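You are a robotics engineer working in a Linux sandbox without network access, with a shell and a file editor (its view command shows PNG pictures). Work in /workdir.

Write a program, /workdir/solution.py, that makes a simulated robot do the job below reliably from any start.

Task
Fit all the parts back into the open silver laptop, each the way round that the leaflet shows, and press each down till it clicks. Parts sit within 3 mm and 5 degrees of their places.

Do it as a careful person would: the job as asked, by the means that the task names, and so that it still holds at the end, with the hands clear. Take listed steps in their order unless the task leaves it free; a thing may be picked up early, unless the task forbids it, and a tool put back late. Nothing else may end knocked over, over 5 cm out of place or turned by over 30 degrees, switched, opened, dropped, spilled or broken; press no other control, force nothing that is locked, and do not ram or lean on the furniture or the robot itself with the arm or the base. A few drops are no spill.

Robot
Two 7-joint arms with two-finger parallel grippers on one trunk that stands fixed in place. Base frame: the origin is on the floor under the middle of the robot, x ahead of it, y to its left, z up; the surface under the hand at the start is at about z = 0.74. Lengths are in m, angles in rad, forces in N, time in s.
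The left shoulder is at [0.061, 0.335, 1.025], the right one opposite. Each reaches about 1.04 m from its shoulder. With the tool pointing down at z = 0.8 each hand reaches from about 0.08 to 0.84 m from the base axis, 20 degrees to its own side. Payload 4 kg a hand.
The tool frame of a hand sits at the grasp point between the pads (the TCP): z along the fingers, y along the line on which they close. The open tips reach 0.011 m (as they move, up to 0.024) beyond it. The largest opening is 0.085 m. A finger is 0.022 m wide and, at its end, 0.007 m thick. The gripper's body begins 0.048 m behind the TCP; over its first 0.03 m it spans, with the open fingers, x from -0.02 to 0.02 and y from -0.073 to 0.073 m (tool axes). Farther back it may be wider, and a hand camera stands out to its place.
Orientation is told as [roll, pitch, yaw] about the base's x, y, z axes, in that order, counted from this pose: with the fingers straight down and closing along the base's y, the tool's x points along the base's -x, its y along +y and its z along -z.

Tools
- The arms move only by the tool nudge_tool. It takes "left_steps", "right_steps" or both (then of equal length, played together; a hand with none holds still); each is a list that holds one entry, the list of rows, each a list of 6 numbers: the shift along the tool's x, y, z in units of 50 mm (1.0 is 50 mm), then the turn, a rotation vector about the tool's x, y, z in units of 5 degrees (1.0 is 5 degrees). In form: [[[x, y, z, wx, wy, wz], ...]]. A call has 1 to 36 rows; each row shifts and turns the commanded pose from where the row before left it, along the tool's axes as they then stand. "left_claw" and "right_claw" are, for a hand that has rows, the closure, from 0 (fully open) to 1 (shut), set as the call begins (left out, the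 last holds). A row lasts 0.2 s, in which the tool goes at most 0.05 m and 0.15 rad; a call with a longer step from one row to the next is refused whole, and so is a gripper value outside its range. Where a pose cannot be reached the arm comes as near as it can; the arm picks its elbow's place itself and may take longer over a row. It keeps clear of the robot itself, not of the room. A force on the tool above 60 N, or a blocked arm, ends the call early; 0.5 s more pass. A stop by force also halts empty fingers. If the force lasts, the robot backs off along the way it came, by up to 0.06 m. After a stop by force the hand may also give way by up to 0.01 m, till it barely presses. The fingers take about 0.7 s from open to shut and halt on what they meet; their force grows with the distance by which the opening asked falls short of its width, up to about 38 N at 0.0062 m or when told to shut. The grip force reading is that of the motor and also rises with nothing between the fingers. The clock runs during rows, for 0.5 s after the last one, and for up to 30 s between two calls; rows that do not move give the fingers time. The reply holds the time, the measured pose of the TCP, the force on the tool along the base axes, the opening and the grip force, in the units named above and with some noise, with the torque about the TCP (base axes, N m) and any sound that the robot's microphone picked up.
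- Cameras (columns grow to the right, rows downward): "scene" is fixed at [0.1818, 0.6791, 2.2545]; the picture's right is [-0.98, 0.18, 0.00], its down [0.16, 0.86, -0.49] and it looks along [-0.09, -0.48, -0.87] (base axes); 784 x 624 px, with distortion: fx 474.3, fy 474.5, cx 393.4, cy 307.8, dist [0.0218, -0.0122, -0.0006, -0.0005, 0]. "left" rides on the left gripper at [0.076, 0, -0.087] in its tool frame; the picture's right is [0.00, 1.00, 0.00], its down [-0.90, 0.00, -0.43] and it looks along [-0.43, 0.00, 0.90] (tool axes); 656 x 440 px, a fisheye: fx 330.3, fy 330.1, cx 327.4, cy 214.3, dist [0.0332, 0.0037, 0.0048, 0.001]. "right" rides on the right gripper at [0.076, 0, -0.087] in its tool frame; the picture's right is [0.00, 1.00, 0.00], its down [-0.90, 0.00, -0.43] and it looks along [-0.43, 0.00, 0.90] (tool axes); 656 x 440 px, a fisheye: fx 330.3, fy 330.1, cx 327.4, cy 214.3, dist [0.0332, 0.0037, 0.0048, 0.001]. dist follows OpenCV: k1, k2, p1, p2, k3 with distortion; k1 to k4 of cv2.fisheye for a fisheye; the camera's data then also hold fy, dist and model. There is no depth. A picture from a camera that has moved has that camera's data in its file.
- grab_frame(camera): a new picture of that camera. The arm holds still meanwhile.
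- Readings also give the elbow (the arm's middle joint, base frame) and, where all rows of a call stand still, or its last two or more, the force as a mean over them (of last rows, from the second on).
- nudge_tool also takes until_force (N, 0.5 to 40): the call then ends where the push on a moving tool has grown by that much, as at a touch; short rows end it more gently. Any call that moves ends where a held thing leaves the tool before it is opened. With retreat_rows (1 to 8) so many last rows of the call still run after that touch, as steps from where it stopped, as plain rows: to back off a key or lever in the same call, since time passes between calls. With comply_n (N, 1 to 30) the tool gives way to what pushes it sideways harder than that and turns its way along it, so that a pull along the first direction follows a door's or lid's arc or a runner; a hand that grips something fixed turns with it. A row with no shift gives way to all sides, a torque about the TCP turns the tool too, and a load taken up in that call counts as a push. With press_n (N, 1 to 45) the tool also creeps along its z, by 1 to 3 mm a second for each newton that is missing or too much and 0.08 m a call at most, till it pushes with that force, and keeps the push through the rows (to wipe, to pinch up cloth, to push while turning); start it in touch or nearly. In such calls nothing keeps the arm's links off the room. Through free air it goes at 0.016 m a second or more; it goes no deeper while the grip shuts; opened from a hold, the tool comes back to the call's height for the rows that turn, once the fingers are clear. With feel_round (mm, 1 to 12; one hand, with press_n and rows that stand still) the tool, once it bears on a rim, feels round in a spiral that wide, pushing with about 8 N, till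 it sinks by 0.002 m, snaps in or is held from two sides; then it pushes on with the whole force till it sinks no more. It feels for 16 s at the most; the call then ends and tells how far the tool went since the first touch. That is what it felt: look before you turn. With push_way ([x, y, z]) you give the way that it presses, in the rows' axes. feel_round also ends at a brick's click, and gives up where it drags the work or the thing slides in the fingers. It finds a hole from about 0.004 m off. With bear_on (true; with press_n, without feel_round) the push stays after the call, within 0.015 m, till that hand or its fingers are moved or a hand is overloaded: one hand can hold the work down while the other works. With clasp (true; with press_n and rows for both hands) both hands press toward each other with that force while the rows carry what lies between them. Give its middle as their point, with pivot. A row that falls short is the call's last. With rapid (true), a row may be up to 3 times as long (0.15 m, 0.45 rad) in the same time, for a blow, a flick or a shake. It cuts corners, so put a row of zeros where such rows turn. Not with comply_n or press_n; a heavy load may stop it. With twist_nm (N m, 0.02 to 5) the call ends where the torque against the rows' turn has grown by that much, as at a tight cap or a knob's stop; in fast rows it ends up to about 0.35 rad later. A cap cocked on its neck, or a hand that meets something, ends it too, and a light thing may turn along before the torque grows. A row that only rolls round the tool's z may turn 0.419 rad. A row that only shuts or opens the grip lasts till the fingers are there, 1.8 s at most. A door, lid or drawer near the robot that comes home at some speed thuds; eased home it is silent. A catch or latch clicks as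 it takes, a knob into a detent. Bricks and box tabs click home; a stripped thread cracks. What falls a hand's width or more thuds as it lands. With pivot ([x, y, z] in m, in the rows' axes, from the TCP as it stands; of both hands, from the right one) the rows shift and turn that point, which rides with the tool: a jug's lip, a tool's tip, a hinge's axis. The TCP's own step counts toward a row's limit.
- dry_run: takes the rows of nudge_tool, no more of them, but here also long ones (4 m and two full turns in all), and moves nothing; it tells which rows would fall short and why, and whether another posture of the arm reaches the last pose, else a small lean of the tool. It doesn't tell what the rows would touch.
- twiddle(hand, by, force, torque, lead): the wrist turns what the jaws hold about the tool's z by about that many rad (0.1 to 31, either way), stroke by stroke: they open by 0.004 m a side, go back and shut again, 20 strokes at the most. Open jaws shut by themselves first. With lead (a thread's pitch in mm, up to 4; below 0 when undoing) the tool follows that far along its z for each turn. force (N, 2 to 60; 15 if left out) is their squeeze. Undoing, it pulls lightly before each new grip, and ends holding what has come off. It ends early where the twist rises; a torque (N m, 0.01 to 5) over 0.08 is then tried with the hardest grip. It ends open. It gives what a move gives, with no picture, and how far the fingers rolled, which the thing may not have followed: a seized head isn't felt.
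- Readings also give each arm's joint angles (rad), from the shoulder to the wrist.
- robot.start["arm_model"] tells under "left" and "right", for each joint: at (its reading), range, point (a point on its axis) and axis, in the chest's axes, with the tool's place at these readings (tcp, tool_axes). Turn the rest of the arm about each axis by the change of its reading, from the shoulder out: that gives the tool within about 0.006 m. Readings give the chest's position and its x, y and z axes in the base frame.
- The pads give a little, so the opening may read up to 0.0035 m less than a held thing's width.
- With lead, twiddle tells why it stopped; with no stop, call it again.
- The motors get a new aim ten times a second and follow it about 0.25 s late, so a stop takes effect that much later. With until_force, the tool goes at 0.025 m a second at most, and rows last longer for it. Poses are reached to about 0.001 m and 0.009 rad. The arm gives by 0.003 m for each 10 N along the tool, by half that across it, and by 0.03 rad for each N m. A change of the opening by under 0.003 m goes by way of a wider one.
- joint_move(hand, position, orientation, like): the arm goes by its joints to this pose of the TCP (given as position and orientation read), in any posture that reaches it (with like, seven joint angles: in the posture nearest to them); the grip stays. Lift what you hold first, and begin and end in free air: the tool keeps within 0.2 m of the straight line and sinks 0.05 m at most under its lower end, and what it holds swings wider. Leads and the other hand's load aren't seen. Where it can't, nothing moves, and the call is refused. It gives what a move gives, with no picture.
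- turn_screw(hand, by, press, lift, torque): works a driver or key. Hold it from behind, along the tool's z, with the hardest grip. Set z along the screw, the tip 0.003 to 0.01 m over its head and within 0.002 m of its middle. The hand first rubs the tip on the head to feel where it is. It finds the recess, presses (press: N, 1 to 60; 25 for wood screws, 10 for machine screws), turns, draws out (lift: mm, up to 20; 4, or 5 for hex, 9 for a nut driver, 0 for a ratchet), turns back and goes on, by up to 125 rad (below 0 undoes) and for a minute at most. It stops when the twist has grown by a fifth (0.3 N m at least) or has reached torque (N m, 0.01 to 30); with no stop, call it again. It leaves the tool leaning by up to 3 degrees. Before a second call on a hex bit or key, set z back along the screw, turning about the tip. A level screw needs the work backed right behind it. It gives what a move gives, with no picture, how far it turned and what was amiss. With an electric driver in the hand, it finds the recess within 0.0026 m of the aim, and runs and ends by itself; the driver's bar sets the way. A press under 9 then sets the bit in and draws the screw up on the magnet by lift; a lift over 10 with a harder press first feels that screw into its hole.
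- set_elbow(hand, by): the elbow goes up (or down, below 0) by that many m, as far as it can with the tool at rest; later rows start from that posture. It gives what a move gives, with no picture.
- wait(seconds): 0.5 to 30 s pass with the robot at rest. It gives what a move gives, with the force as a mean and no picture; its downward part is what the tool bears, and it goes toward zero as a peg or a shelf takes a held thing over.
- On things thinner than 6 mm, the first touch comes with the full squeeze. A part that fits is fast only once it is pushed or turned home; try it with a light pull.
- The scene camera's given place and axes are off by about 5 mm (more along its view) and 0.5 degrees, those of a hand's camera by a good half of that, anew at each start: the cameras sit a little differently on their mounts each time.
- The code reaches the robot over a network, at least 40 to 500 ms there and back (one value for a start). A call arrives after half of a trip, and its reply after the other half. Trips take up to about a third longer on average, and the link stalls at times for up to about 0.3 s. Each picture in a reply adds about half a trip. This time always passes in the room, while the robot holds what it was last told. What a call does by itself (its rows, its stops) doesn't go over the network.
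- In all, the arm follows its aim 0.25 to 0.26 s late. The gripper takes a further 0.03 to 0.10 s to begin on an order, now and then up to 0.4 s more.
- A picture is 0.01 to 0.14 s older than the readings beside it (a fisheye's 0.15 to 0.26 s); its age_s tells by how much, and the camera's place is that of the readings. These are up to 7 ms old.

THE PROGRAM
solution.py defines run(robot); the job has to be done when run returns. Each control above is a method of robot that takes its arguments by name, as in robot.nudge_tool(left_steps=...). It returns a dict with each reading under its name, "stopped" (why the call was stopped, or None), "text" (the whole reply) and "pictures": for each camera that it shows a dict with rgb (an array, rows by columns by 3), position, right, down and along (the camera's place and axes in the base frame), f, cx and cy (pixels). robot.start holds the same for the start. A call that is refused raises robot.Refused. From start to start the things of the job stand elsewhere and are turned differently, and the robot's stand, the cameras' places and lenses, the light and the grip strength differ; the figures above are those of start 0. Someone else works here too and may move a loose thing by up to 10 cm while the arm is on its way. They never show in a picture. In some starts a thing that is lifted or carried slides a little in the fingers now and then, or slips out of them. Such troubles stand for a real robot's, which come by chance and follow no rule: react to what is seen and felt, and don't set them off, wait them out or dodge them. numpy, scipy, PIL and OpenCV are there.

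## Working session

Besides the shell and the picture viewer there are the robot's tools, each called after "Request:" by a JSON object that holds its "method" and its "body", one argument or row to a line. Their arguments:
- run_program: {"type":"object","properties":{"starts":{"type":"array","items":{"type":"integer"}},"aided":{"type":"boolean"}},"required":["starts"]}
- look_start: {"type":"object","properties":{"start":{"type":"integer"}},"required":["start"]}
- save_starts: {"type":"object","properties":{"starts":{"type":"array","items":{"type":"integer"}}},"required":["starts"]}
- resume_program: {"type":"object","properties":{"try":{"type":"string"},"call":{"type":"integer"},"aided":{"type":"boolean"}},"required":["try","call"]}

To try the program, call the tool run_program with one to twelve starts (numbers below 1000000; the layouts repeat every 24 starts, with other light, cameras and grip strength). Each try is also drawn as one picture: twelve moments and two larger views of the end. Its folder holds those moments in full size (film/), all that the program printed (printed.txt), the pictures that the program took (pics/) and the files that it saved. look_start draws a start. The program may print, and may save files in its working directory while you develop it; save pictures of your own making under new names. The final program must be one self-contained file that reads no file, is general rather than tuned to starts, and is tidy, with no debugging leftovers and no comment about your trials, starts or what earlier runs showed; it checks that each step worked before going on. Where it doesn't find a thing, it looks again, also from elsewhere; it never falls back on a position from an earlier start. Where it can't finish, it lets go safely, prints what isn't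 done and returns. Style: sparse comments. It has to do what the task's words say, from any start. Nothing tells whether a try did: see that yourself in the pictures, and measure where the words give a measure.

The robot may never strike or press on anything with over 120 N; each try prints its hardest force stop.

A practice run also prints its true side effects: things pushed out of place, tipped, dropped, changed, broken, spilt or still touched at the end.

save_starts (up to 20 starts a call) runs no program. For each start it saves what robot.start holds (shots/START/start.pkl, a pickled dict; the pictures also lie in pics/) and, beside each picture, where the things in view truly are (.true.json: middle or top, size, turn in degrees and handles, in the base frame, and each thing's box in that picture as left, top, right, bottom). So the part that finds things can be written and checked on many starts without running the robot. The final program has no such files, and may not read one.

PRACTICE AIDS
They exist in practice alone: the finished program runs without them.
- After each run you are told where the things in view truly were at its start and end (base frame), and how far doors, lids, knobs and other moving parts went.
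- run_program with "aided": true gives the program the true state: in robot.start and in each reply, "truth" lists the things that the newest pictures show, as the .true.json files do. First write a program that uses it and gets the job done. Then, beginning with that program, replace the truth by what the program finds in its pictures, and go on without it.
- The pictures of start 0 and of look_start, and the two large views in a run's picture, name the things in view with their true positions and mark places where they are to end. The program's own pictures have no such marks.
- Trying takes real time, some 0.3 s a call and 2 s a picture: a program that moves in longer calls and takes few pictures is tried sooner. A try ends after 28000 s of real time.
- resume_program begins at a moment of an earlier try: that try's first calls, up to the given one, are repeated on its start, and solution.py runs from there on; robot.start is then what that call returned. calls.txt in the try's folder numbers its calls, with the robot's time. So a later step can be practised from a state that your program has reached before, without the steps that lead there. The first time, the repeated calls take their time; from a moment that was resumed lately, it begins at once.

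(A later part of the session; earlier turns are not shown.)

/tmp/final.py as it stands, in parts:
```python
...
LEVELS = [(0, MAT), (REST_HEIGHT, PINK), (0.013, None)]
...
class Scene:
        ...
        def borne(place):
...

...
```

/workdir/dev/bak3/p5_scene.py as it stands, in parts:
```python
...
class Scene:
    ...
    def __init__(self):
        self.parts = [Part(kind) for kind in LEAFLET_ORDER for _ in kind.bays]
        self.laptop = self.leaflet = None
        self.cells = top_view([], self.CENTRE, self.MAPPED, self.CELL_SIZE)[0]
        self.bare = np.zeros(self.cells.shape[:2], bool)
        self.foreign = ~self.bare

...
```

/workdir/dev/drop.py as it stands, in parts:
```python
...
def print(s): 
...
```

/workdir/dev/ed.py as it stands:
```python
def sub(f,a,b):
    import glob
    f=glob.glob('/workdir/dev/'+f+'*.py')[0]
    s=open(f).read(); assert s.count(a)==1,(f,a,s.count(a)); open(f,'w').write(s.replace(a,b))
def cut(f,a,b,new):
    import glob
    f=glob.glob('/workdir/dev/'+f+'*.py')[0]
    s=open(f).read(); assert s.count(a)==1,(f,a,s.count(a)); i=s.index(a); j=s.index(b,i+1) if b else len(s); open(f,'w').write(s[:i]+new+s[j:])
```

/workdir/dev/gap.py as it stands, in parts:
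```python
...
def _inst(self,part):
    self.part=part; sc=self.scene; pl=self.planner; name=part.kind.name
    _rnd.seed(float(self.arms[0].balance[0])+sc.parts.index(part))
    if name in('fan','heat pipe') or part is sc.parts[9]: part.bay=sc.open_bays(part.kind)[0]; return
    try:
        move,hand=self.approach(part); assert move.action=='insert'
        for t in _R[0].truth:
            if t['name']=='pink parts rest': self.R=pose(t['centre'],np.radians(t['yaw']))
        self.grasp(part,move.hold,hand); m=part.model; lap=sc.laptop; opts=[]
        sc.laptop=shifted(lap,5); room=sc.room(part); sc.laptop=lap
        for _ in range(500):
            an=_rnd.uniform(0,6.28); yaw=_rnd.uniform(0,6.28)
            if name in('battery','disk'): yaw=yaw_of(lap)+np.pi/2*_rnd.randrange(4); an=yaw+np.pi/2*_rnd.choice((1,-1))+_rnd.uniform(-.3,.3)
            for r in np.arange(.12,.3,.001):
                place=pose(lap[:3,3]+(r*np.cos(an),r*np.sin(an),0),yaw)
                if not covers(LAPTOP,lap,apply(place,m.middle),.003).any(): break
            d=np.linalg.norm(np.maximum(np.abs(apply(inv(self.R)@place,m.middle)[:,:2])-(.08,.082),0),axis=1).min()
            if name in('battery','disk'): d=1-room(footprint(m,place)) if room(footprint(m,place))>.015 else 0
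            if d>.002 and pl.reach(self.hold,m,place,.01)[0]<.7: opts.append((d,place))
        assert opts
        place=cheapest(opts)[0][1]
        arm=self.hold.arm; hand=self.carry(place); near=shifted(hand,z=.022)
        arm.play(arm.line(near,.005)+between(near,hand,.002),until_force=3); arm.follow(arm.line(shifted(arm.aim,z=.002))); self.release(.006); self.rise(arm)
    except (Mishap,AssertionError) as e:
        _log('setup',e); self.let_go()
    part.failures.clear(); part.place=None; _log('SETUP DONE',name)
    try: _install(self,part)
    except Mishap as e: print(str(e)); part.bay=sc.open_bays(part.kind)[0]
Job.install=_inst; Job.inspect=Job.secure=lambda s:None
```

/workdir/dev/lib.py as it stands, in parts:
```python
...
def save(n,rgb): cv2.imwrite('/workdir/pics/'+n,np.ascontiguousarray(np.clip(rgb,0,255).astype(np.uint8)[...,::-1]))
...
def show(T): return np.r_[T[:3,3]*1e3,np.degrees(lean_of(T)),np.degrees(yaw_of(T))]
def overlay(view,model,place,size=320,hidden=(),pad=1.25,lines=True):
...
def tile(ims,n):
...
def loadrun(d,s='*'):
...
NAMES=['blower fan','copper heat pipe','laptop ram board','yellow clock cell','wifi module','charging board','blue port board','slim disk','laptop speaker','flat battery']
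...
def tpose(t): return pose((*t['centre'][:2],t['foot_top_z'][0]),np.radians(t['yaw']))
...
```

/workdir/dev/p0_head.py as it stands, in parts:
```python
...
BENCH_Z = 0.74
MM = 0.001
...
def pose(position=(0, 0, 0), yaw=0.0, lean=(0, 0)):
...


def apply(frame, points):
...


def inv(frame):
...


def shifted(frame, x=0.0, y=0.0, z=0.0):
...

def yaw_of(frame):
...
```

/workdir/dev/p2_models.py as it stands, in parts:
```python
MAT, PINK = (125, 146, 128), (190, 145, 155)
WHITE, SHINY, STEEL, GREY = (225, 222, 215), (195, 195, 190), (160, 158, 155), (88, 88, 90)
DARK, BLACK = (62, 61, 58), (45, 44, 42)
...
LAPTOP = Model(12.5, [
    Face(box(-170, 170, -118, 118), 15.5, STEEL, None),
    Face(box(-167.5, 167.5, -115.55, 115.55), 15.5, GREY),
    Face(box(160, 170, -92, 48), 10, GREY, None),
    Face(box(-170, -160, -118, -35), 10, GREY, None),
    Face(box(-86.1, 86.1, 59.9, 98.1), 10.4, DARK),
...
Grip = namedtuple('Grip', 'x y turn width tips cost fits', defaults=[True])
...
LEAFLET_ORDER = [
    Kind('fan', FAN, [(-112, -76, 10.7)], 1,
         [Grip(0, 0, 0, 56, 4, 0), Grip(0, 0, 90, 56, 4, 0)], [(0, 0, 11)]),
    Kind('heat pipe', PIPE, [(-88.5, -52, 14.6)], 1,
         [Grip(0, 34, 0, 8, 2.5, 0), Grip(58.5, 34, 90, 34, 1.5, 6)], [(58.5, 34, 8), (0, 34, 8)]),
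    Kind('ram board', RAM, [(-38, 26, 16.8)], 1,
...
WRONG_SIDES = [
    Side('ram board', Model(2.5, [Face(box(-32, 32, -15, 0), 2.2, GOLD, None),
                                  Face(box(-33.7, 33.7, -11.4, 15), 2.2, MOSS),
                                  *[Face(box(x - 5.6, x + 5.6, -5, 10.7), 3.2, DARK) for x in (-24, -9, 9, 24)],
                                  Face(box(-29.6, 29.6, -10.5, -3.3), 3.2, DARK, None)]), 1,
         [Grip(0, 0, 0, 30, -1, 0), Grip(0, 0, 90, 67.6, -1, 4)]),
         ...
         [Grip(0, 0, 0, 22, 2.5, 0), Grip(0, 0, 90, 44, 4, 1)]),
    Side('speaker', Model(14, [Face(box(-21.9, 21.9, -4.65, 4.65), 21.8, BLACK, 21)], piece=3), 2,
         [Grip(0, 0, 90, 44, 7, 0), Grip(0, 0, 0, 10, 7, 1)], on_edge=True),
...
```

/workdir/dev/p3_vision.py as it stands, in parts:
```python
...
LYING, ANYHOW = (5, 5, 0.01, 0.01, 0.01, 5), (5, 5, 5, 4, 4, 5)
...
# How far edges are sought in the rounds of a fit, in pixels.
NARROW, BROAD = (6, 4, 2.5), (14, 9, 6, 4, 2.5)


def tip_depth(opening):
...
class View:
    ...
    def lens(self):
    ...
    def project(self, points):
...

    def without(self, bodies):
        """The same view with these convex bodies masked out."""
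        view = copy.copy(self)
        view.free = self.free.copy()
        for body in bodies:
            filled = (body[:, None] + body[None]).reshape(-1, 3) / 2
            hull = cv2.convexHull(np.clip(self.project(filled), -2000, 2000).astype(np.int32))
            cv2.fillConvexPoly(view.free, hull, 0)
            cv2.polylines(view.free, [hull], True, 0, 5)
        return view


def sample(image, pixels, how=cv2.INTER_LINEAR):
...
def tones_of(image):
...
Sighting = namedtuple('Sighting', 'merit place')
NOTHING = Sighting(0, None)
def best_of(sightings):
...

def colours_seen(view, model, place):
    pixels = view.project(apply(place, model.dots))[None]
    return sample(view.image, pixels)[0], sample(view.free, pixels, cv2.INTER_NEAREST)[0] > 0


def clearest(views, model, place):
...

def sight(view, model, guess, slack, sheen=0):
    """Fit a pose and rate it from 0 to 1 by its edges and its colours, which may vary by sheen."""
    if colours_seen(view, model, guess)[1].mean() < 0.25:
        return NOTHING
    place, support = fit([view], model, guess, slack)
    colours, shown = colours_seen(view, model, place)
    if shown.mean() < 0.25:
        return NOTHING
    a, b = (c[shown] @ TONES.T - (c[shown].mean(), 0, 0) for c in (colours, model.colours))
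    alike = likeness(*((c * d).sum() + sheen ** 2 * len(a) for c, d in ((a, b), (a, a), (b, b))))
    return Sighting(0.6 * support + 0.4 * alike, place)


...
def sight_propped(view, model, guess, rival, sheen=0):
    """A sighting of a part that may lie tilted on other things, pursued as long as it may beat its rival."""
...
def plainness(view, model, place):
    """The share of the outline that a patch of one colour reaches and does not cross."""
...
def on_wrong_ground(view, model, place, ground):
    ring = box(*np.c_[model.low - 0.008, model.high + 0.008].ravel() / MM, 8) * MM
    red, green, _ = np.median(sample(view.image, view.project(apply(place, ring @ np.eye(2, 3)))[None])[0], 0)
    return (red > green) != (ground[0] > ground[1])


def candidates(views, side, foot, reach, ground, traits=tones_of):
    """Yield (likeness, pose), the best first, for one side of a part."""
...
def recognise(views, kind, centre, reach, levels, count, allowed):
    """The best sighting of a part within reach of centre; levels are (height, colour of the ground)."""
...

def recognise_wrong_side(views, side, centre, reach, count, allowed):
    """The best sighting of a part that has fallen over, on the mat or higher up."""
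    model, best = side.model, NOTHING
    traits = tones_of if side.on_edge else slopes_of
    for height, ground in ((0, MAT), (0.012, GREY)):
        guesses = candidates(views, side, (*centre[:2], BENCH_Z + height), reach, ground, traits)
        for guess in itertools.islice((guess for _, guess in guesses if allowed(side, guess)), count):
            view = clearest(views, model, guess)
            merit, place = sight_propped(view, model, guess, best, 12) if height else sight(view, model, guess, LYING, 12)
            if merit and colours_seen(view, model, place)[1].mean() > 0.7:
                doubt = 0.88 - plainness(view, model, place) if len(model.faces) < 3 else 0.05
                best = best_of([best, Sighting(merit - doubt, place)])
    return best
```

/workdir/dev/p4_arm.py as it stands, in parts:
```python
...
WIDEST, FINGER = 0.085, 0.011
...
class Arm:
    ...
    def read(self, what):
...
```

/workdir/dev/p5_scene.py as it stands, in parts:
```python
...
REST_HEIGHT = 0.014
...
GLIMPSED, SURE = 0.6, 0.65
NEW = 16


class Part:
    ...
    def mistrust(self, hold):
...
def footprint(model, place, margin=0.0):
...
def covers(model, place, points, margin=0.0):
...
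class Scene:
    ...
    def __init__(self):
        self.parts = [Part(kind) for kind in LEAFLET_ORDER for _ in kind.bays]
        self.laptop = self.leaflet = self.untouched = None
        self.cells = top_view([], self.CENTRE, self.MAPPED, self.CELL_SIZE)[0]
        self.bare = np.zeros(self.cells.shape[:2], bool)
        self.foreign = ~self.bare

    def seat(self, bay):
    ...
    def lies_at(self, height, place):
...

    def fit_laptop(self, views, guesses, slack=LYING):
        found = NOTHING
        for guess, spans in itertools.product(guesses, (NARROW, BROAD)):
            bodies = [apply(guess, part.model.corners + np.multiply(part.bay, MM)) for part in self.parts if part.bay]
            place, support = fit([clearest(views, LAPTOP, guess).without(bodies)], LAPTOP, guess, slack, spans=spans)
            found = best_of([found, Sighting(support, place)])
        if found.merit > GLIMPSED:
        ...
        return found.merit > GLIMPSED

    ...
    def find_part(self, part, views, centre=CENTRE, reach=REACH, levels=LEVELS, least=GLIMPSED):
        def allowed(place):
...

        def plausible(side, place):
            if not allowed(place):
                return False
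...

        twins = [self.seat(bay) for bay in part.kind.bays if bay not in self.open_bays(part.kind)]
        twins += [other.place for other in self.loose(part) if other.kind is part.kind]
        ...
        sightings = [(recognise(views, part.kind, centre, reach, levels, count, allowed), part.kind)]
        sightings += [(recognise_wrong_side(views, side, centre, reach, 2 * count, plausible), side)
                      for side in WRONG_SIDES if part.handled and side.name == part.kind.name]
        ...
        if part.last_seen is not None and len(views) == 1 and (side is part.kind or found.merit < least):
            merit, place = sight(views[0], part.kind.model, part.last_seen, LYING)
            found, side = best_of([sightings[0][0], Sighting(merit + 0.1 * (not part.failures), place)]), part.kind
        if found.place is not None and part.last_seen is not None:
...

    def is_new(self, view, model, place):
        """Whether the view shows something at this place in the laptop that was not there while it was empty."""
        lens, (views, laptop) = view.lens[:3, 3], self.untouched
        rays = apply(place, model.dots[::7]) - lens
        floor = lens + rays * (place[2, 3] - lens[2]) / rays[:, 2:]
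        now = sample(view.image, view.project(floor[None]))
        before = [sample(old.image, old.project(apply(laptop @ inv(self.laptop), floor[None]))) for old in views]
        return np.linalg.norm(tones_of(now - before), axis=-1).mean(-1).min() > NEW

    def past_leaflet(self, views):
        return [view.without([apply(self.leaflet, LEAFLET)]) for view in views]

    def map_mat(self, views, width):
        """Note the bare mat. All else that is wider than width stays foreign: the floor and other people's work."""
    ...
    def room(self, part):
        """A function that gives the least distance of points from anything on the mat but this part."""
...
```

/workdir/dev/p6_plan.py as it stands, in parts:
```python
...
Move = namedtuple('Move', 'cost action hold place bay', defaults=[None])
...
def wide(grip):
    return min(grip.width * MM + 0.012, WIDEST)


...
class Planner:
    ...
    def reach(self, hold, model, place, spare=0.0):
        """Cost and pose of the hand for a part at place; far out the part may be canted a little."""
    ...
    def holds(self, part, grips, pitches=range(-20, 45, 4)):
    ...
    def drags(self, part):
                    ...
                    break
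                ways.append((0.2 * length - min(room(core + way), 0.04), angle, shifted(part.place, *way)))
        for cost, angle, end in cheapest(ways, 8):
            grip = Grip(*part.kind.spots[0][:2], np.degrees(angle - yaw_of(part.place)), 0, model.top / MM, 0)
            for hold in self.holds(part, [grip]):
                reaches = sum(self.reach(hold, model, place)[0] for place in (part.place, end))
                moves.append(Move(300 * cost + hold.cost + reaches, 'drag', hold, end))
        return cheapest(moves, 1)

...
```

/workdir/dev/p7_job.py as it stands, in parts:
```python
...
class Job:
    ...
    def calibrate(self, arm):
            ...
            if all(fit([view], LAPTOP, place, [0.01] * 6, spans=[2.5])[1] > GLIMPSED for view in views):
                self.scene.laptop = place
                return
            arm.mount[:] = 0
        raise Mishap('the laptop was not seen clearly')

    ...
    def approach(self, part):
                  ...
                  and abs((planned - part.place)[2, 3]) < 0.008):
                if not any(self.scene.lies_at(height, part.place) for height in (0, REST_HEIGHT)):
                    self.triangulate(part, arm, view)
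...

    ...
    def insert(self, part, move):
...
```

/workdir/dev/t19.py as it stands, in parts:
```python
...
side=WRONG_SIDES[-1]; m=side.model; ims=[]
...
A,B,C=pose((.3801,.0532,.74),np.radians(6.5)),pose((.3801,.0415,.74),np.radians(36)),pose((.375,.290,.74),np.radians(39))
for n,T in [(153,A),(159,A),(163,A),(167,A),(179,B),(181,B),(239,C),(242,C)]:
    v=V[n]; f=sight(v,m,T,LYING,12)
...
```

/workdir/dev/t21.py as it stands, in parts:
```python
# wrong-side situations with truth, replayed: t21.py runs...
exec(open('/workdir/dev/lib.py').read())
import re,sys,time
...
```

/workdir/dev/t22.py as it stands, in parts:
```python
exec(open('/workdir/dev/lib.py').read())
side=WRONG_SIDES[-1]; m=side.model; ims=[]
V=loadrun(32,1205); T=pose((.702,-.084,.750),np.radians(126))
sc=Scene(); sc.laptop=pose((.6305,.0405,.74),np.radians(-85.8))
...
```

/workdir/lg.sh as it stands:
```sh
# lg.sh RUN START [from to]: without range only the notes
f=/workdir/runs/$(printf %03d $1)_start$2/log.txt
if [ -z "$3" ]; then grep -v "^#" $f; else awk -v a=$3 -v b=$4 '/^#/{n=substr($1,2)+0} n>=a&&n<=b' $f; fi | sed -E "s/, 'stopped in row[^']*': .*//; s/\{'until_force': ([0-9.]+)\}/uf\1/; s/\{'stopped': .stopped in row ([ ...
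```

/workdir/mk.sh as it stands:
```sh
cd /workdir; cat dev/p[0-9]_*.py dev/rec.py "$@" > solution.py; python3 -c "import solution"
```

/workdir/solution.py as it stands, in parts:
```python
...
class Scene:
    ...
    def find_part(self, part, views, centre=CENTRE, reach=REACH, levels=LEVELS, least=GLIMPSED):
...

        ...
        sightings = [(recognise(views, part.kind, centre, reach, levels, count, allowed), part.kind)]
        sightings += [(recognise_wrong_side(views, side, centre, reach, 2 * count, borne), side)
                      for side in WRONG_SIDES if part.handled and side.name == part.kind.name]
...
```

View /workdir/pics/a.png

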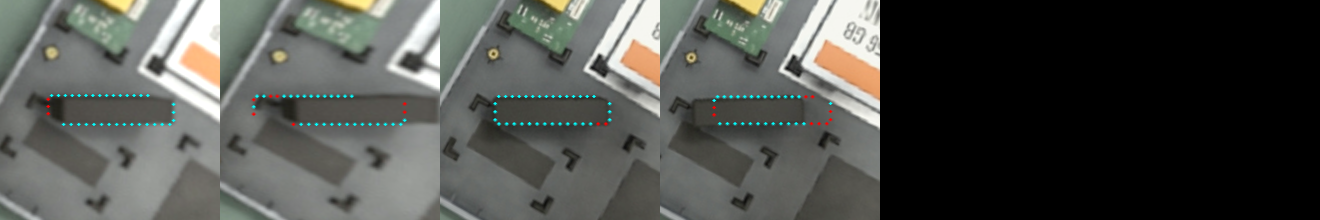

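```bash
cd /workdir && sed -i 's/(181,B),(239,C),(242,C)/(188,B),(161,A),(242,C)/' dev/t19.py && python3 dev/t19.py
```

```text
153 0.92 sup 0.96 pl 1.00 [ 0.4 -0.2 -0.  -0.   0.  -0.1] | rank 9 0.62 [0. 1. 0. 0. 0. 2.] 0.93 pl 1.00
159 0.69 sup 0.62 pl 0.89 [ 0.6 -0.3  0.   0.  -0.  -0.2] | rank 1 0.79 [ 4. -0.  0.  0.  0.  2.] 0.69 pl 0.89
163 0.68 sup 0.63 pl 0.86 [ 0.7 -0.3  0.  -0.  -0.   0.1] | rank 1 0.81 [ 6. -1.  0.  0.  0.  2.] 0.68 pl 0.86
167 0.80 sup 0.74 pl 1.00 [-0.1 -0.4 -0.  -0.  -0.  -0. ] | rank 1 0.67 [0. 3. 0. 0. 0. 2.] 0.82 pl 1.00
179 0.83 sup 0.90 pl 0.89 [-0.1 -0.3 -0.  -0.   0.   0.4] | rank 3 0.60 [-0.  2.  0.  0.  0. -2.] 0.83 pl 0.89
188 0.89 sup 0.96 pl 0.83 [ 0.  -0.4 -0.  -0.  -0.   0.1] | rank 4 0.61 [ 1. -6.  0.  0.  0. -2.] 0.48 pl 0.36
161 0.85 sup 0.87 pl 0.92 [ 0.6 -0.  -0.  -0.   0.  -0.1] | rank 1 0.76 [9. 0. 0. 0. 0. 2.] 0.70 pl 0.86
242 0.75 sup 0.71 pl 0.92 [ 0.3 -0.2 -0.  -0.   0.  -0.1] | rank 3 0.59 [ 4.  0.  0.  0.  0. -5.] 0.74 pl 0.92
```

View /workdir/pics/a.png

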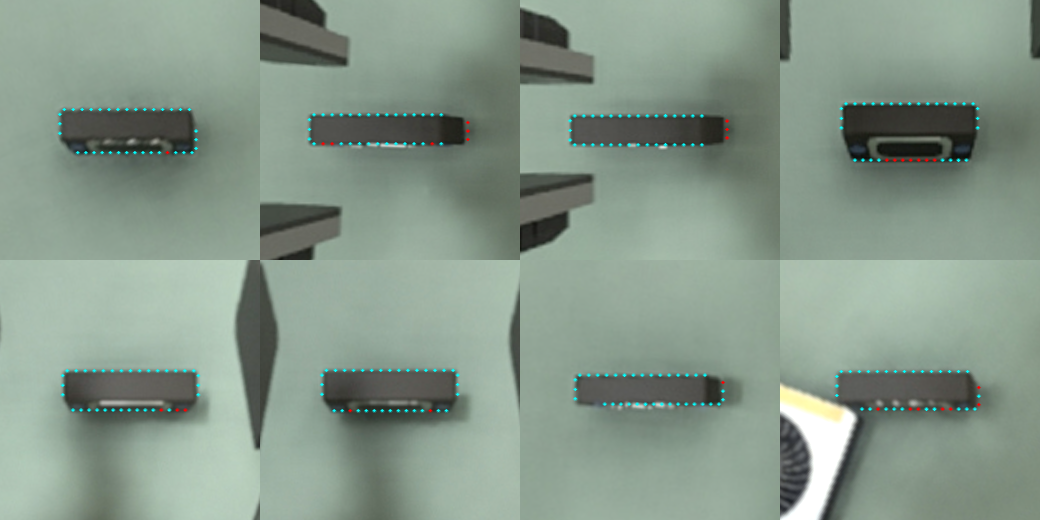

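```bash
cd /workdir && cat > /tmp/e5.py <<'EOF'
import sys,glob; sys.path.insert(0,'/workdir/dev')
from ed import *
cut('p3','def recognise_wrong_side',None,'''def recognise_wrong_side(views, side, centre, reach, count, allowed):
    """The best sighting of a part that has fallen over, on the mat or higher up."""
    model, best = side.model, NOTHING
    traits, rises = (tones_of, (0, 0.012, -0.014)) if side.on_edge else (slopes_of, (0,))
    for height, ground in ((0, MAT), (0.012, GREY)):
        guesses = candidates(views, side, (*centre[:2], BENCH_Z + height), reach, ground, traits)
        guesses = itertools.islice((guess for _, guess in guesses if allowed(side, guess)), count)
        for guess, rise in itertools.product(guesses, rises):
            view = clearest(views, model, guess)
            way = (view.lens - guess)[:3, 3]
            guess = shifted(guess, *way[:2] * rise / way[2])
            found = sight_propped(view, model, guess, best, SHEEN) if height else sight(view, model, guess, LYING, SHEEN)
            if found.merit and colours_seen(view, model, found.place)[1].mean() > 0.7:
                doubt = 0.88 - plainness(view, model, found.place) if len(model.faces) < 3 else 0.05
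                best = best_of([best, Sighting(found.merit - doubt, found.place)])
    return best
''')
sub('p3','''NARROW, BROAD = (6, 4, 2.5), (14, 9, 6, 4, 2.5)
''','''NARROW, BROAD = (6, 4, 2.5), (14, 9, 6, 4, 2.5)
SHEEN = 12
''')
sub('p2','21.8, BLACK, 21)','21.6, BLACK, 19.5)')
EOF
python3 /tmp/e5.py; python3 dev/t19.py; time python3 dev/t21.py 28 32
```

```text
153 0.88 sup 0.90 pl 1.00 [ 0.4 -0.1 -0.  -0.   0.  -0.1] | rank 9 0.62 [0. 1. 0. 0. 0. 2.] 0.88 pl 1.00
159 0.83 sup 0.84 pl 0.89 [ 0.5 -0.3  0.   0.  -0.  -0.2] | rank 1 0.79 [ 4. -0.  0.  0.  0.  2.] 0.83 pl 0.89
163 0.90 sup 0.99 pl 0.86 [ 0.5 -0.3  0.  -0.  -0.   0.1] | rank 1 0.81 [ 6. -1.  0.  0.  0.  2.] 0.68 pl 0.86
167 0.88 sup 0.87 pl 1.00 [-0.1 -0.2 -0.   0.  -0.   0. ] | rank 1 0.67 [0. 3. 0. 0. 0. 2.] 0.86 pl 1.00
179 0.81 sup 0.87 pl 0.89 [-0.1 -0.2 -0.  -0.   0.   0.4] | rank 3 0.60 [-0.  2.  0.  0.  0. -2.] 0.79 pl 0.89
188 0.81 sup 0.83 pl 0.83 [ 0.  -0.3 -0.  -0.  -0.   0.1] | rank 4 0.61 [ 1. -6.  0.  0.  0. -2.] 0.48 pl 0.39
161 0.91 sup 0.96 pl 0.92 [ 0.5 -0.  -0.  -0.   0.  -0.1] | rank 1 0.76 [9. 0. 0. 0. 0. 2.] 0.70 pl 0.86
242 0.74 sup 0.70 pl 0.86 [ 0.2 -0.1 -0.   0.   0.  -0.1] | rank 3 0.59 [ 4.  0.  0.  0.  0. -5.] 0.70 pl 0.86
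28 1205 ram board 370 -147 739 115 | 54:FALSE.88 56c:FALSE.82
28 1205 speaker 380 41 740 90 | 179c:.80 188c:none.49
28 1212 port board 528 -329 740 90 | 137:none.44 140:none.36 166:none.35 169:none.57 195:none.41 198:none.55
28 2409 port board 640 -463 740 90 | 157:none.34 161:none.05
32 1205 speaker 702 -84 750 90 | 295:FALSE.76 298:none.57
32 2409 wifi module 511 -225 739 162 | 98:.73 100c:1.04 105c:.90 107:.92 110c:none.48 112:1.03 114c:.73 116:1.03 119c:.95 132c:.86 134:1.03 138:.96
39 none 11 false 3 max time 7.8
real	1m8.643s
user	1m31.871s
sys	0m6.232s
```

```bash
cd /workdir && cat >> dev/t22.py <<'EOF'
ims=[]
for n in(295,298):
    v=V[n]
    for side,tr in((WRONG_SIDES[-1],tones_of),(WRONG_SIDES[-2],slopes_of)):
        f=recognise_wrong_side([v],side,T[:3,3],(.28,.28),8,lambda s,g:g[2,3]>.745 and covers(LAPTOP,sc.laptop,g[:3,3]) and sc.is_new(v,s.model,g)); print(n,f.merit,show(f.place).round())
    side=WRONG_SIDES[-1]
    im=np.ascontiguousarray(np.clip(v.image,0,255).astype(np.uint8))
    for k,(s,g) in enumerate(itertools.islice(((s,g) for s,g in candidates([v],side,T[:3,3]+(0,0,.002),(.28,.28),GREY,tones_of) if covers(LAPTOP,sc.laptop,g[:3,3]) and sc.is_new(v,m,g)),12)):
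        q=v.project(apply(g,np.c_[m.faces[0].outline*MM,[.014]*4])).astype(np.int32); cv2.polylines(im,[q],True,(255,0,0)); cv2.putText(im,str(k),tuple(q.mean(0).astype(int).tolist()),0,.4,(255,255,0))
    ims.append(im)
save('a.png',tile(ims,2))
EOF
python3 dev/t22.py | tail -4
```

```text
295 0.76410081295353 [543.  39. 754. -23.  -0.  94.]
295 0.4472088560665073 [591. -81. 754.   0.  -1.   3.]
298 0.5624226875520446 [618. -56. 751.  23.  -2.  96.]
298 0.24195574715191392 [648.   5. 753.   0.   1.  -2.]
```

View /workdir/pics/a.png

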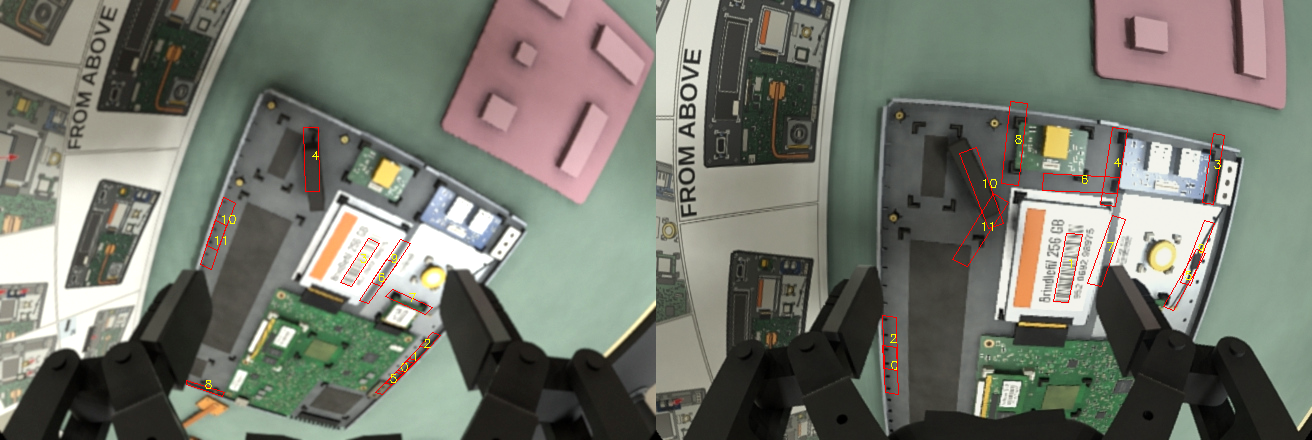

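```bash
cd /workdir && cat > /tmp/e6.py <<'EOF'
import sys,glob; sys.path.insert(0,'/workdir/dev')
from ed import *
cut('p5','    def is_new(','    def past_leaflet','''    def is_new(self, view, model, place):
        """Whether a place in the laptop has more of the model's colours than it had at the beginning."""
        def unlikeness(view, points):
            colours, shown = view.colours(points)
            return np.median(np.linalg.norm(tones_of(colours - model.colours), axis=1) + 255 * ~shown)

        lens, (views, laptop) = view.lens[:3, 3], self.untouched
        rays = apply(place, model.dots) - lens
        floor = lens + rays * (place[2, 3] - lens[2]) / rays[:, 2:]
        before = sorted(unlikeness(old, apply(laptop @ inv(self.laptop), floor)) for old in views)
        return unlikeness(view, floor) < 0.8 * before[1]

''')
sub('p5','NEW = 16\n','')
sub('p3','''    def without(self, bodies):''','''    def colours(self, points):
        """The colours at the points, and which of them are in sight."""
        pixels = self.project(points)[None]
        return sample(self.image, pixels)[0], sample(self.free, pixels, cv2.INTER_NEAREST)[0] > 0

    def without(self, bodies):''')
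cut('p3','def colours_seen(','def sight(','''def share_seen(view, model, place):
    return view.colours(apply(place, model.dots))[1].mean()


def clearest(views, model, place):
    return max(views, key=lambda view: share_seen(view, model, place) ** 2 / np.linalg.norm((view.lens - place)[:3, 3]))


''')
sub('p3','colours_seen(view, model, guess)[1].mean()','share_seen(view, model, guess)')
sub('p3','colours_seen(view, model, found.place)[1].mean()','share_seen(view, model, found.place)')
sub('p3','colours_seen(view, model, place)','view.colours(apply(place, model.dots))')
sub('p3','''np.median(sample(view.image, view.project(apply(place, ring @ np.eye(2, 3)))[None])[0], 0)''','''np.median(view.colours(apply(place, ring @ np.eye(2, 3)))[0], 0)''')
EOF
python3 /tmp/e6.py; echo 'def colours_seen(v,m,p): return v.colours(apply(p,m.dots))' >> dev/lib.py; python3 dev/t22.py;  time python3 dev/t21.py 19 20 21 22 27 28 29 32
```

```text
[629.9, 40.0, 740.0, -86.0]
[12, 14, 16, 19, 21, 23]
295 0.88 pl 0.89 [-0.  0. -0.  2. -0.  0.] | rank 0 0.62 [-12.   0.   2.   0.   0.  -6.] 0.63 pl 0.75 [-14.   0.   4.   1.  23.  -3.]
298 0.94 pl 0.89 [ 1. -0. -4.  1.  1. -1.] | rank 0 0.40 [ 8.  1.  2.  0.  0. -6.] 0.61 pl 0.72 [10.  0.  2.  0.  0. -2.]
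295 0.6099323539166537 [548.  19. 753.  -0.  -0.  94.]
295 0.3075442587426471 [530.  74. 752.   0.  -1.  95.]
298 0.7065983876433606 [697. -77. 753.  -0. -23. 127.]
298 0.24195574715191392 [648.   5. 753.   0.   1.  -2.]
21 9 ram board 665 -37 753 171 | 91:.90 94:.91 106c:.90 108:none.38 111c:.79 113:.91 116:none.56 118c:.84 128c:.88 130:.92 132c:.89 137c:none.31
21 9 charging board 569 -478 740 180 | 446:1.10 448c:none.63
28 1205 ram board 370 -147 739 115 | 54:FALSE.88 56c:FALSE.82
28 1205 speaker 380 41 740 90 | 179c:.80 188c:none.49
28 1212 port board 528 -329 740 90 | 137:none.44 140:none.36 166:none.35 169:none.57 195:none.37 198:none.55
28 2409 port board 640 -463 740 90 | 157:none.34 161:none.05
29 2407 speaker 378 160 740 180 | 292:1.04 295c:none.56 314c:.77
32 1205 speaker 702 -84 750 90 | 295:none.61 298:.71
32 2409 wifi module 511 -225 739 162 | 98:.73 100c:1.04 105c:.90 107:.92 110c:none.48 112:1.03 114c:.73 116:1.03 119c:.95 132c:.86 134:1.03 138:.96
108 none 16 false 2 max time 7.2
real	2m10.378s
user	3m25.672s
sys	0m8.856s
```

```bash
cd /workdir && cat > /tmp/e7.py <<'EOF'
import sys,glob; sys.path.insert(0,'/workdir/dev')
from ed import *
cut('p3','def recognise_wrong_side',None,'''def recognise_wrong_side(views, side, centre, reach, count, allowed):
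    """The best sighting of a part that has fallen over, on the mat or higher up."""
    model, best, sheen = side.model, NOTHING, 12
    traits, slides = slopes_of, [(0, 0, 0)]
    if side.on_edge:
        traits, slides = tones_of, MM * np.array([(0, 0, 0), (9, 0, 0), (-9, 0, 0), (0, 5, 0), (0, -5, 0)])
    for height, ground, slack in ((0, MAT, LYING), (0.012, GREY, ANYHOW)):
        guesses = candidates(views, side, (*centre[:2], BENCH_Z + height), reach, ground, traits)
        for guess in itertools.islice((guess for _, guess in guesses if allowed(side, guess)), count):
            view = clearest(views, model, guess)
            if height and not side.on_edge:
                merit, place = sight_propped(view, model, guess, best, sheen)
            else:
                merit, place = best_of(sight(view, model, guess @ pose(slide), slack, sheen) for slide in slides)
            if merit and share_seen(view, model, place) > 0.7:
                doubt = 0.88 - plainness(view, model, place) if len(model.faces) < 3 else 0.05
                best = best_of([best, Sighting(merit - doubt, place)])
    return best
''')
sub('p3','SHEEN = 12\n','')
cut('p5','''        def plausible(side, place):''','''        twins = [self.seat(bay)''','''        def borne(side, place):
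            if place[2, 3] == BENCH_Z:
                return room(place[:3, 3]) > 0.004
            if side.on_edge:
                return (covers(LAPTOP, self.laptop, place[:3, 3])
                        and self.is_new(clearest(views, side.model, place), side.model, place))
            return allowed(place) and room(footprint(side.model, place)) < 0.01

''')
sub('p5','2 * count, plausible), side)','2 * count, borne), side)')
EOF
python3 /tmp/e7.py; time python3 dev/t21.py 19 20 21 22 27 28 29 32
```

```text
21 9 charging board 569 -478 740 180 | 446:1.10 448c:none.63
28 1205 ram board 370 -147 739 115 | 54:FALSE.88 56c:FALSE.82
28 1212 port board 528 -329 740 90 | 137:none.44 140:none.36 166:none.35 169:none.57 195:none.41 198:none.55
28 2409 port board 640 -463 740 90 | 157:none.34 161:none.05
29 2407 speaker 378 160 740 180 | 292:1.04 295c:none.56 314c:.77
32 2409 wifi module 511 -225 739 162 | 98:.73 100c:1.04 105c:.90 107:.92 110c:none.48 112:1.03 114c:.73 116:1.03 119c:.95 132c:.86 134:1.03 138:.96
108 none 11 false 2 max time 5.8
real	2m5.287s
user	3m22.528s
sys	0m8.054s
```

```bash
cd /workdir && time UP=1 timeout 570 python3 dev/t21.py 18 26 27 29 32
```

```text
18 2401 wifi module 535 -28 751 20 | 251:.78 254c:none.60 256:.87 258c:.78
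18 2407 ram board 483 -125 755 2 | 64:.93 67c:FALSE.67 69:FALSE.54 72c:FALSE.70
27 2421 speaker 564 -82 750 25 | 260:none.53 263:none.59 279c:.76 288c:none.30
29 1206 port board 573 -217 746 0 | 153:.91 157c:none.55 159:.74 161c:none.54
29 2407 ram board 482 -119 755 2 | 81c:none.60 83:none.53 86c:FALSE.65 90:.74
32 1205 speaker 433 312 740 0 | 564:none.60
163 none 9 false 4 max time 9.2
real	4m30.981s
user	7m45.816s
sys	0m10.033s
```

```bash
cd /workdir && W=120 sh lg.sh 29 2407 76 100 | grep -v "^#" ; W=120 sh lg.sh 29 1206 150 175 | grep -v "^#\|wrong"; W=120 sh lg.sh 27 2421 256 300 | grep -v "^#\|wrong"; cat > dev/t23.py <<'EOF'
exec(open('/workdir/dev/lib.py').read())
K={k.name:k for k in LEAFLET_ORDER}; ims=[]
for run,s,name,ns in((29,2407,'ram board',(81,83,86)),(18,2407,'ram board',(67,69,72)),(29,1206,'port board',(157,161)),(27,2421,'speaker',(260,263,279,288))):
    V=loadrun(run,s); k=K[name]
    for n in ns:
        v=V[n]; t=min([t for t in v.truth if t['name']==NAMES[LEAFLET_ORDER.index(k)]],key=lambda t:-t['tilt']); T=tpose(t)
        f=recognise([v],k,T[:3,3],(.02,.02),LEVELS,1,lambda p:True); g=sight_propped(v,k.model,T,NOTHING)
        print(run,s,n,'%.2f'%f.merit,f.merit and show(inv(T)@f.place).round(),'from truth %.2f'%g.merit,show(inv(T)@g.place).round())
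        ims.append(overlay(v,k.model,g.place,220,pad=1.5))
save('a.png',tile(ims,6))
EOF
python3 dev/t23.py
```

```text
  fit_laptop 0.94 (478 -27.6 740 11.6)
  see ram board r=0.42 0.83 (482.6 -118.5 753.6 1.1 -0.7 -10.5) T(482 -119 755 -9 t2)
  recognise_wrong_side 0.51 (482.7 -118.8 754.1 -0.7 0.9 170.4)
  == ram board insert left cost 7.0 w=30 frame (-2.2 0 23.4 0 12 180) to (435.5 -9.8 756.8 11.6)
  see ram board r=0.02 0.43 (485.7 -141.1 755.6 -0.1 -0.9 168) T(482 -119 755 -9 t2)
  recognise_wrong_side 0.33 (480.9 -120.6 754.1 -3.5 -4.3 168)
  see ram board r=0.13 0.39 (496.5 -16.3 740 -85) T(482 -119 755 -9 t2)
  recognise_wrong_side 0.40 (551.2 2.2 755.6 0.8 0.2 -168.3)
  see ram board r=0.28 0.58 (403 -74.7 754 10) T(482 -119 755 -9 t2)
  recognise_wrong_side 0.49 (365.2 -83.7 757.1 -1.9 -1.8 -167.2)
  == ram board insert right cost 7.9 w=30 frame (-2.2 0 23.4 0 12 180) to (435.5 -9.8 756.8 11.6)
  see ram board r=0.02 0.40 (480.8 -119 754 -9.7) T(482 -119 755 -9 t2)
  recognise_wrong_side 0.65 (481.8 -119 756.9 -0.9 -1.8 170.3)
  == ram board shift right cost 4.0 w=30 frame (2.2 0 24.4 0 12 0) to (440 -260 740 50.3)
  see ram board r=0.02 0.36 (473.2 -141.1 740 164.2) T(482 -119 755 -9 t2)
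  recognise_wrong_side 0.30 (481.1 -122.1 756.2 1.7 1.9 -11)
  see ram board r=0.13 0.59 (466.1 -14.3 740 113.7) T(482 -119 755 -9 t2)
  recognise_wrong_side 0.39 (551.4 2 755.2 1.9 0.8 -169.1)
  see ram board r=0.28 0.72 (481.2 -118.9 754.4 0.8 1.7 -9.3) T(482 -119 755 -9 t2)
  recognise_wrong_side 0.51 (365.7 -82.4 755.9 -1.9 -2.6 -167.1)
  == ram board insert right cost 7.6 w=30 frame (-2.2 0 23.4 0 12 180) to (435.5 -9.8 756.8 11.6)
  see ram board r=0.02 0.42 (477.4 -117.4 740 -15.4) T(482 -119 755 -9 t2)
  recognise_wrong_side 0.62 (481.8 -119.1 756.2 -0.4 -1.8 170.5)
  triangulate 0.80 (481.6 -119.3 756.2 -9.4)
  grasp w=0.0299 (-2.7 0 22.1 0 12 180)
  see port board r=0.28 0.91 (572.4 -220.5 740 -86.8) T(573 -217 746 -87 t0)
  == port board insert right cost 2.2 w=17 frame (6.5 0 28.7 -90) to (584.7 -141.4 753.6 -87.9)
  see port board r=0.02 0.58 (573.5 -216.6 747.8 1 0.7 -86.9) T(573 -217 746 -87 t0)
  see port board r=0.13 0.58 (573.5 -216.6 747.8 1 0.7 -86.9) T(573 -217 746 -87 t0)
  see port board r=0.28 0.75 (573.5 -216.6 748.4 0.8 -0.4 -86.8) T(573 -217 746 -87 t0)
  == port board insert right cost 2.9 w=17 frame (6.5 0 28.7 -90) to (584.7 -141.4 753.6 -87.9)
  see port board r=0.02 0.54 (573.2 -215.5 747.2 0.4 3.5 -89.6) T(573 -217 746 -87 t0)
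  triangulate 0.88 (572.5 -216.6 745.7 -86.8)
  !! grasp the fingers met something on the way down
  == port board insert right cost 2.9 w=36 frame (6.5 0 26 180) to (584.7 -141.4 753.6 -87.9)
  see port board r=0.02 0.80 (572.8 -217 746.3 0.3 0.5 -86.8) T(573 -217 746 -87 t0)
  triangulate 0.90 (572.8 -216.6 745.8 -86.7)
  !! advance TEST DROP
  see speaker r=0.28 0.43 (556.6 -77.7 740 11.6) T(564 -82 750 4 t25)
  recognise_underside 0.60 (503.5 -367.6 752.5 -1.3 0.8 161.5)
  see speaker r=0.28 0.30 (555.9 -78.3 740 10.2) T(564 -82 750 4 t25)
  recognise_underside 0.41 (492.6 -360.6 754.2 1.6 1.1 162)
  fit_laptop 0.92 (585.6 -29.8 740 -89.1)
  see speaker r=0.42 0.77 (563.3 -79.3 752.6 -0.9 -0.1 16.1) T(564 -82 750 4 t25)
  recognise_underside 0.38 (525.6 -308.7 753.8 70)
  == speaker insert left cost 1.6 w=44 frame (0 0 25.9 90) to (669.5 103.5 750.6 90.9)
  see speaker r=0.02 0.73 (565.8 -79.2 754.6 0.1 -21.3 6.3) T(564 -82 750 4 t25)
  recognise_underside 0.18 (564.5 -84.2 756.7 0.6 1.6 5)
  triangulate 0.44 (567.1 -82 759.5 -1.4 -24.9 3.2)
  !! grasp the fingers met something on the way down
  == speaker insert left cost 2.8 w=22 frame (0 0 26.6 180) to (669.5 103.5 750.6 -89.1)
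  see speaker r=0.02 0.30 (552.9 -82.5 740 -0.9) T(564 -82 750 4 t25)
  recognise_underside 0.51 (570 -81.2 755.3 -1.5 -2 3.3)
  triangulate 0.96 (567 -81.4 759.2 -0.9 -24.6 3.3)
  grasp w=0.0221 (0.3 0 27.2 180)
  check_hold 1.00 1.00 (0.7 0 27.2 -180) -> (669.6 104.5 793.7 -89.4) T(669 104 794 -89 t0)
  fit_laptop 0.91 (585.5 -27.8 740 -89.1)
29 2407 81 0.41 [ -20.   11.  -15.   -0.   -0. -165.] from truth 0.71 [-1. -0.  1.  1.  2.  0.]
29 2407 83 0.31 [ 25. -15. -15.   0.  -0. 161.] from truth 0.63 [-0. -0. -1.  1. -2. -0.]
29 2407 86 0.52 [ -6.   1. -15.   0.   0.  -0.] from truth 0.73 [-0. -0.  0.  3. -2. -1.]
18 2407 67 0.35 [  1. -22.  -2.  -0.  -1. 174.] from truth 0.76 [-0.  0.  1.  1.  1. -1.]
18 2407 69 0.45 [-1.  0. -1.  0.  0. -0.] from truth 0.71 [-0.  0.  0.  0.  1. -0.]
18 2407 72 0.43 [-14.   1. -15.  -0.  -0.  -4.] from truth 0.78 [-1. -0.  1.  1.  2. -1.]
29 1206 157 0.55 [-2.  2.  6.  2. 14. -2.] from truth 0.62 [-0.  0.  1.  1.  1.  0.]
29 1206 161 0.54 [-1.  1.  5. -5. -1. -1.] from truth 0.71 [-0. -0.  1.  0.  0.  0.]
27 2421 260 0.74 [  0.   2.   4.   1. -23.   1.] from truth 0.84 [ -1.   2.   2.   0. -23.   1.]
27 2421 263 0.30 [ -8.   4. -10.   0.  -0.   7.] from truth 0.85 [  1.   1.   6.  -0. -24.  -0.]
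27 2421 279 0.76 [  2.   3.   5.   0. -21.   2.] from truth 0.26 [ 1. -1.  5.  2.  0.  0.]
27 2421 288 0.30 [-11.   0. -10.   0.   0.  -5.] from truth 0.46 [ 2.  1.  5. -0. -9. -1.]
```

View /workdir/pics/a.png

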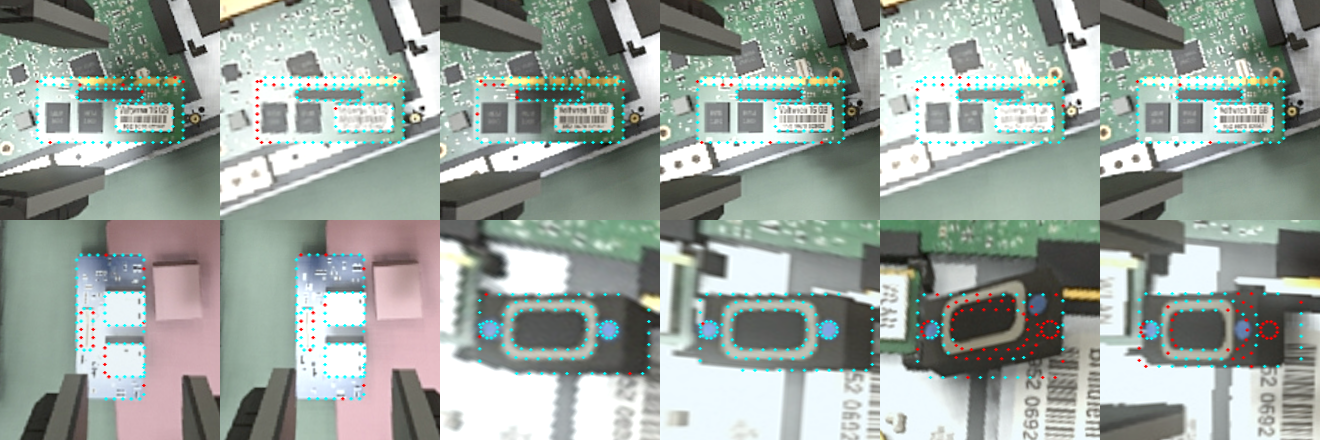

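```bash
cd /workdir && cat > /tmp/e8.py <<'EOF'
import sys,glob; sys.path.insert(0,'/workdir/dev')
from ed import *
sub('p5','''        self.laptop = self.leaflet = self.untouched = None
''','''        self.laptop = self.leaflet = None
        self.empty_laptop = []
''')
sub('p5','''        lens, (views, laptop) = view.lens[:3, 3], self.untouched
''','''        lens = view.lens[:3, 3]
''')
sub('p5','''floor)) for old in views)''','''floor)) for old, laptop in self.empty_laptop)''')
sub('p7','''                self.scene.laptop = place
                return
''','''                self.scene.laptop = place
                self.scene.empty_laptop += [(view, place) for view in views]
                return
''')
sub('p5','''    def fit_laptop(self''','''    def lies_flat(self, place):
        return self.lies_at(0, place) or self.lies_at(REST_HEIGHT, place)

    def fit_laptop(self''')
sub('p7','''not any(self.scene.lies_at(height, part.place) for height in (0, REST_HEIGHT))''','''not self.scene.lies_flat(part.place)''')
sub('p5','''            merit, place = sight(views[0], part.kind.model, part.last_seen, LYING)
''','''            slack = LYING if self.lies_flat(part.last_seen) else ANYHOW
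            merit, place = sight(views[0], part.kind.model, part.last_seen, slack)
''')
sub('p6','''    return min(grip.width * MM + 0.012, WIDEST)''','''    """The opening with which a part is approached; shut fingers would hide it."""
    return min(grip.width * MM + 0.012, WIDEST) if grip.width else 0.05''')
sub('p6','''            grip = Grip(*part.kind.spots[0][:2], np.degrees(angle - yaw_of(part.place)), 0, model.top / MM, 0)
            for hold in self.holds(part, [grip]):
                reaches = sum(self.reach(hold, model, place)[0] for place in (part.place, end))
                moves.append(Move(300 * cost + hold.cost + reaches, 'drag', hold, end))
''','''            turn = round(np.degrees(angle - yaw_of(part.place)), -1)
            for hold in self.holds(part, [Grip(*part.kind.spots[0][:2], turn, 0, model.top / MM, 0)]):
                reaches = sum(self.reach(hold, model, place)[0] for place in (part.place, end))
                moves.append(Move(cost + hold.cost + part.mistrust(hold) + reaches, 'drag', hold, end))
''')
sub('p6','''(0.2 * length - min(room(core + way), 0.04), angle''','''(60 * length - 300 * min(room(core + way), 0.04), angle''')
EOF
python3 /tmp/e8.py; sed -i 's/base.untouched=.*/base.empty_laptop=[(v,lap0) for k,v in V.items() if k<=n0 and v.hand[2,3]<.9]/' dev/t21.py; sed -i "s/if name in('fan','heat pipe') or part is sc.parts\[9\]: part.bay=sc.open_bays(part.kind)\[0\]; return/if name in('fan','heat pipe') or part is sc.parts[9]: return _install(self,part)/; s/; Job.inspect=Job.secure=lambda s:None//" dev/gap.py; sh mk.sh dev/gap.py; sed -n '/def find_part(/,/def past_leaflet/p' dev/p5_scene.py
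```

```text
    def find_part(self, part, views, centre=CENTRE, reach=REACH, levels=LEVELS, least=GLIMPSED):
        def allowed(place):
            return (self.on_map(self.foreign, apply(place, part.model.dots)).mean() < 0.4
                    and all(apart(place, twin) > 0.02 for twin in twins))

        def borne(side, place):
            if place[2, 3] == BENCH_Z:
                return room(place[:3, 3]) > 0.004
            if side.on_edge:
                return (covers(LAPTOP, self.laptop, place[:3, 3])
                        and self.is_new(clearest(views, side.model, place), side.model, place))
            return allowed(place) and room(footprint(side.model, place)) < 0.01

        twins = [self.seat(bay) for bay in part.kind.bays if bay not in self.open_bays(part.kind)]
        twins += [other.place for other in self.loose(part) if other.kind is part.kind]
        views, count = self.past_leaflet(views), 1
        if max(reach) > 0.05:
            self.map_mat(views, 0.08)
            count = 4
        room = self.room(part)
        sightings = [(recognise(views, part.kind, centre, reach, levels, count, allowed), part.kind)]
        sightings += [(recognise_wrong_side(views, side, centre, reach, 2 * count, borne), side)
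                      for side in WRONG_SIDES if part.handled and side.name == part.kind.name]
        found, side = max(sightings, key=lambda pair: pair[0].merit)
        if part.last_seen is not None and len(views) == 1 and (side is part.kind or found.merit < least):
            slack = LYING if self.lies_flat(part.last_seen) else ANYHOW
            merit, place = sight(views[0], part.kind.model, part.last_seen, slack)
            found, side = best_of([sightings[0][0], Sighting(merit + 0.1 * (not part.failures), place)]), part.kind
        if found.place is not None and part.last_seen is not None:
            least += np.clip(0.3 * (apart(found.place, part.last_seen) - 0.15), 0, 0.12)
        if found.merit > least:
            part.side = side
            self.note(part, found.place)
            if self.lies_at(0, part.place) and not part.handled:
                self.bare |= covers(part.model, part.place, self.cells, 0.016)
        return found.merit > least

    def is_new(self, view, model, place):
        """Whether a place in the laptop has more of the model's colours than it had at the beginning."""
        def unlikeness(view, points):
            colours, shown = view.colours(points)
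            return np.median(np.linalg.norm(tones_of(colours - model.colours), axis=1) + 255 * ~shown)

        lens = view.lens[:3, 3]
        rays = apply(place, model.dots) - lens
        floor = lens + rays * (place[2, 3] - lens[2]) / rays[:, 2:]
        before = sorted(unlikeness(old, apply(laptop @ inv(self.laptop), floor)) for old, laptop in self.empty_laptop)
        return unlikeness(view, floor) < 0.8 * before[1]

    def past_leaflet(self, views):
```

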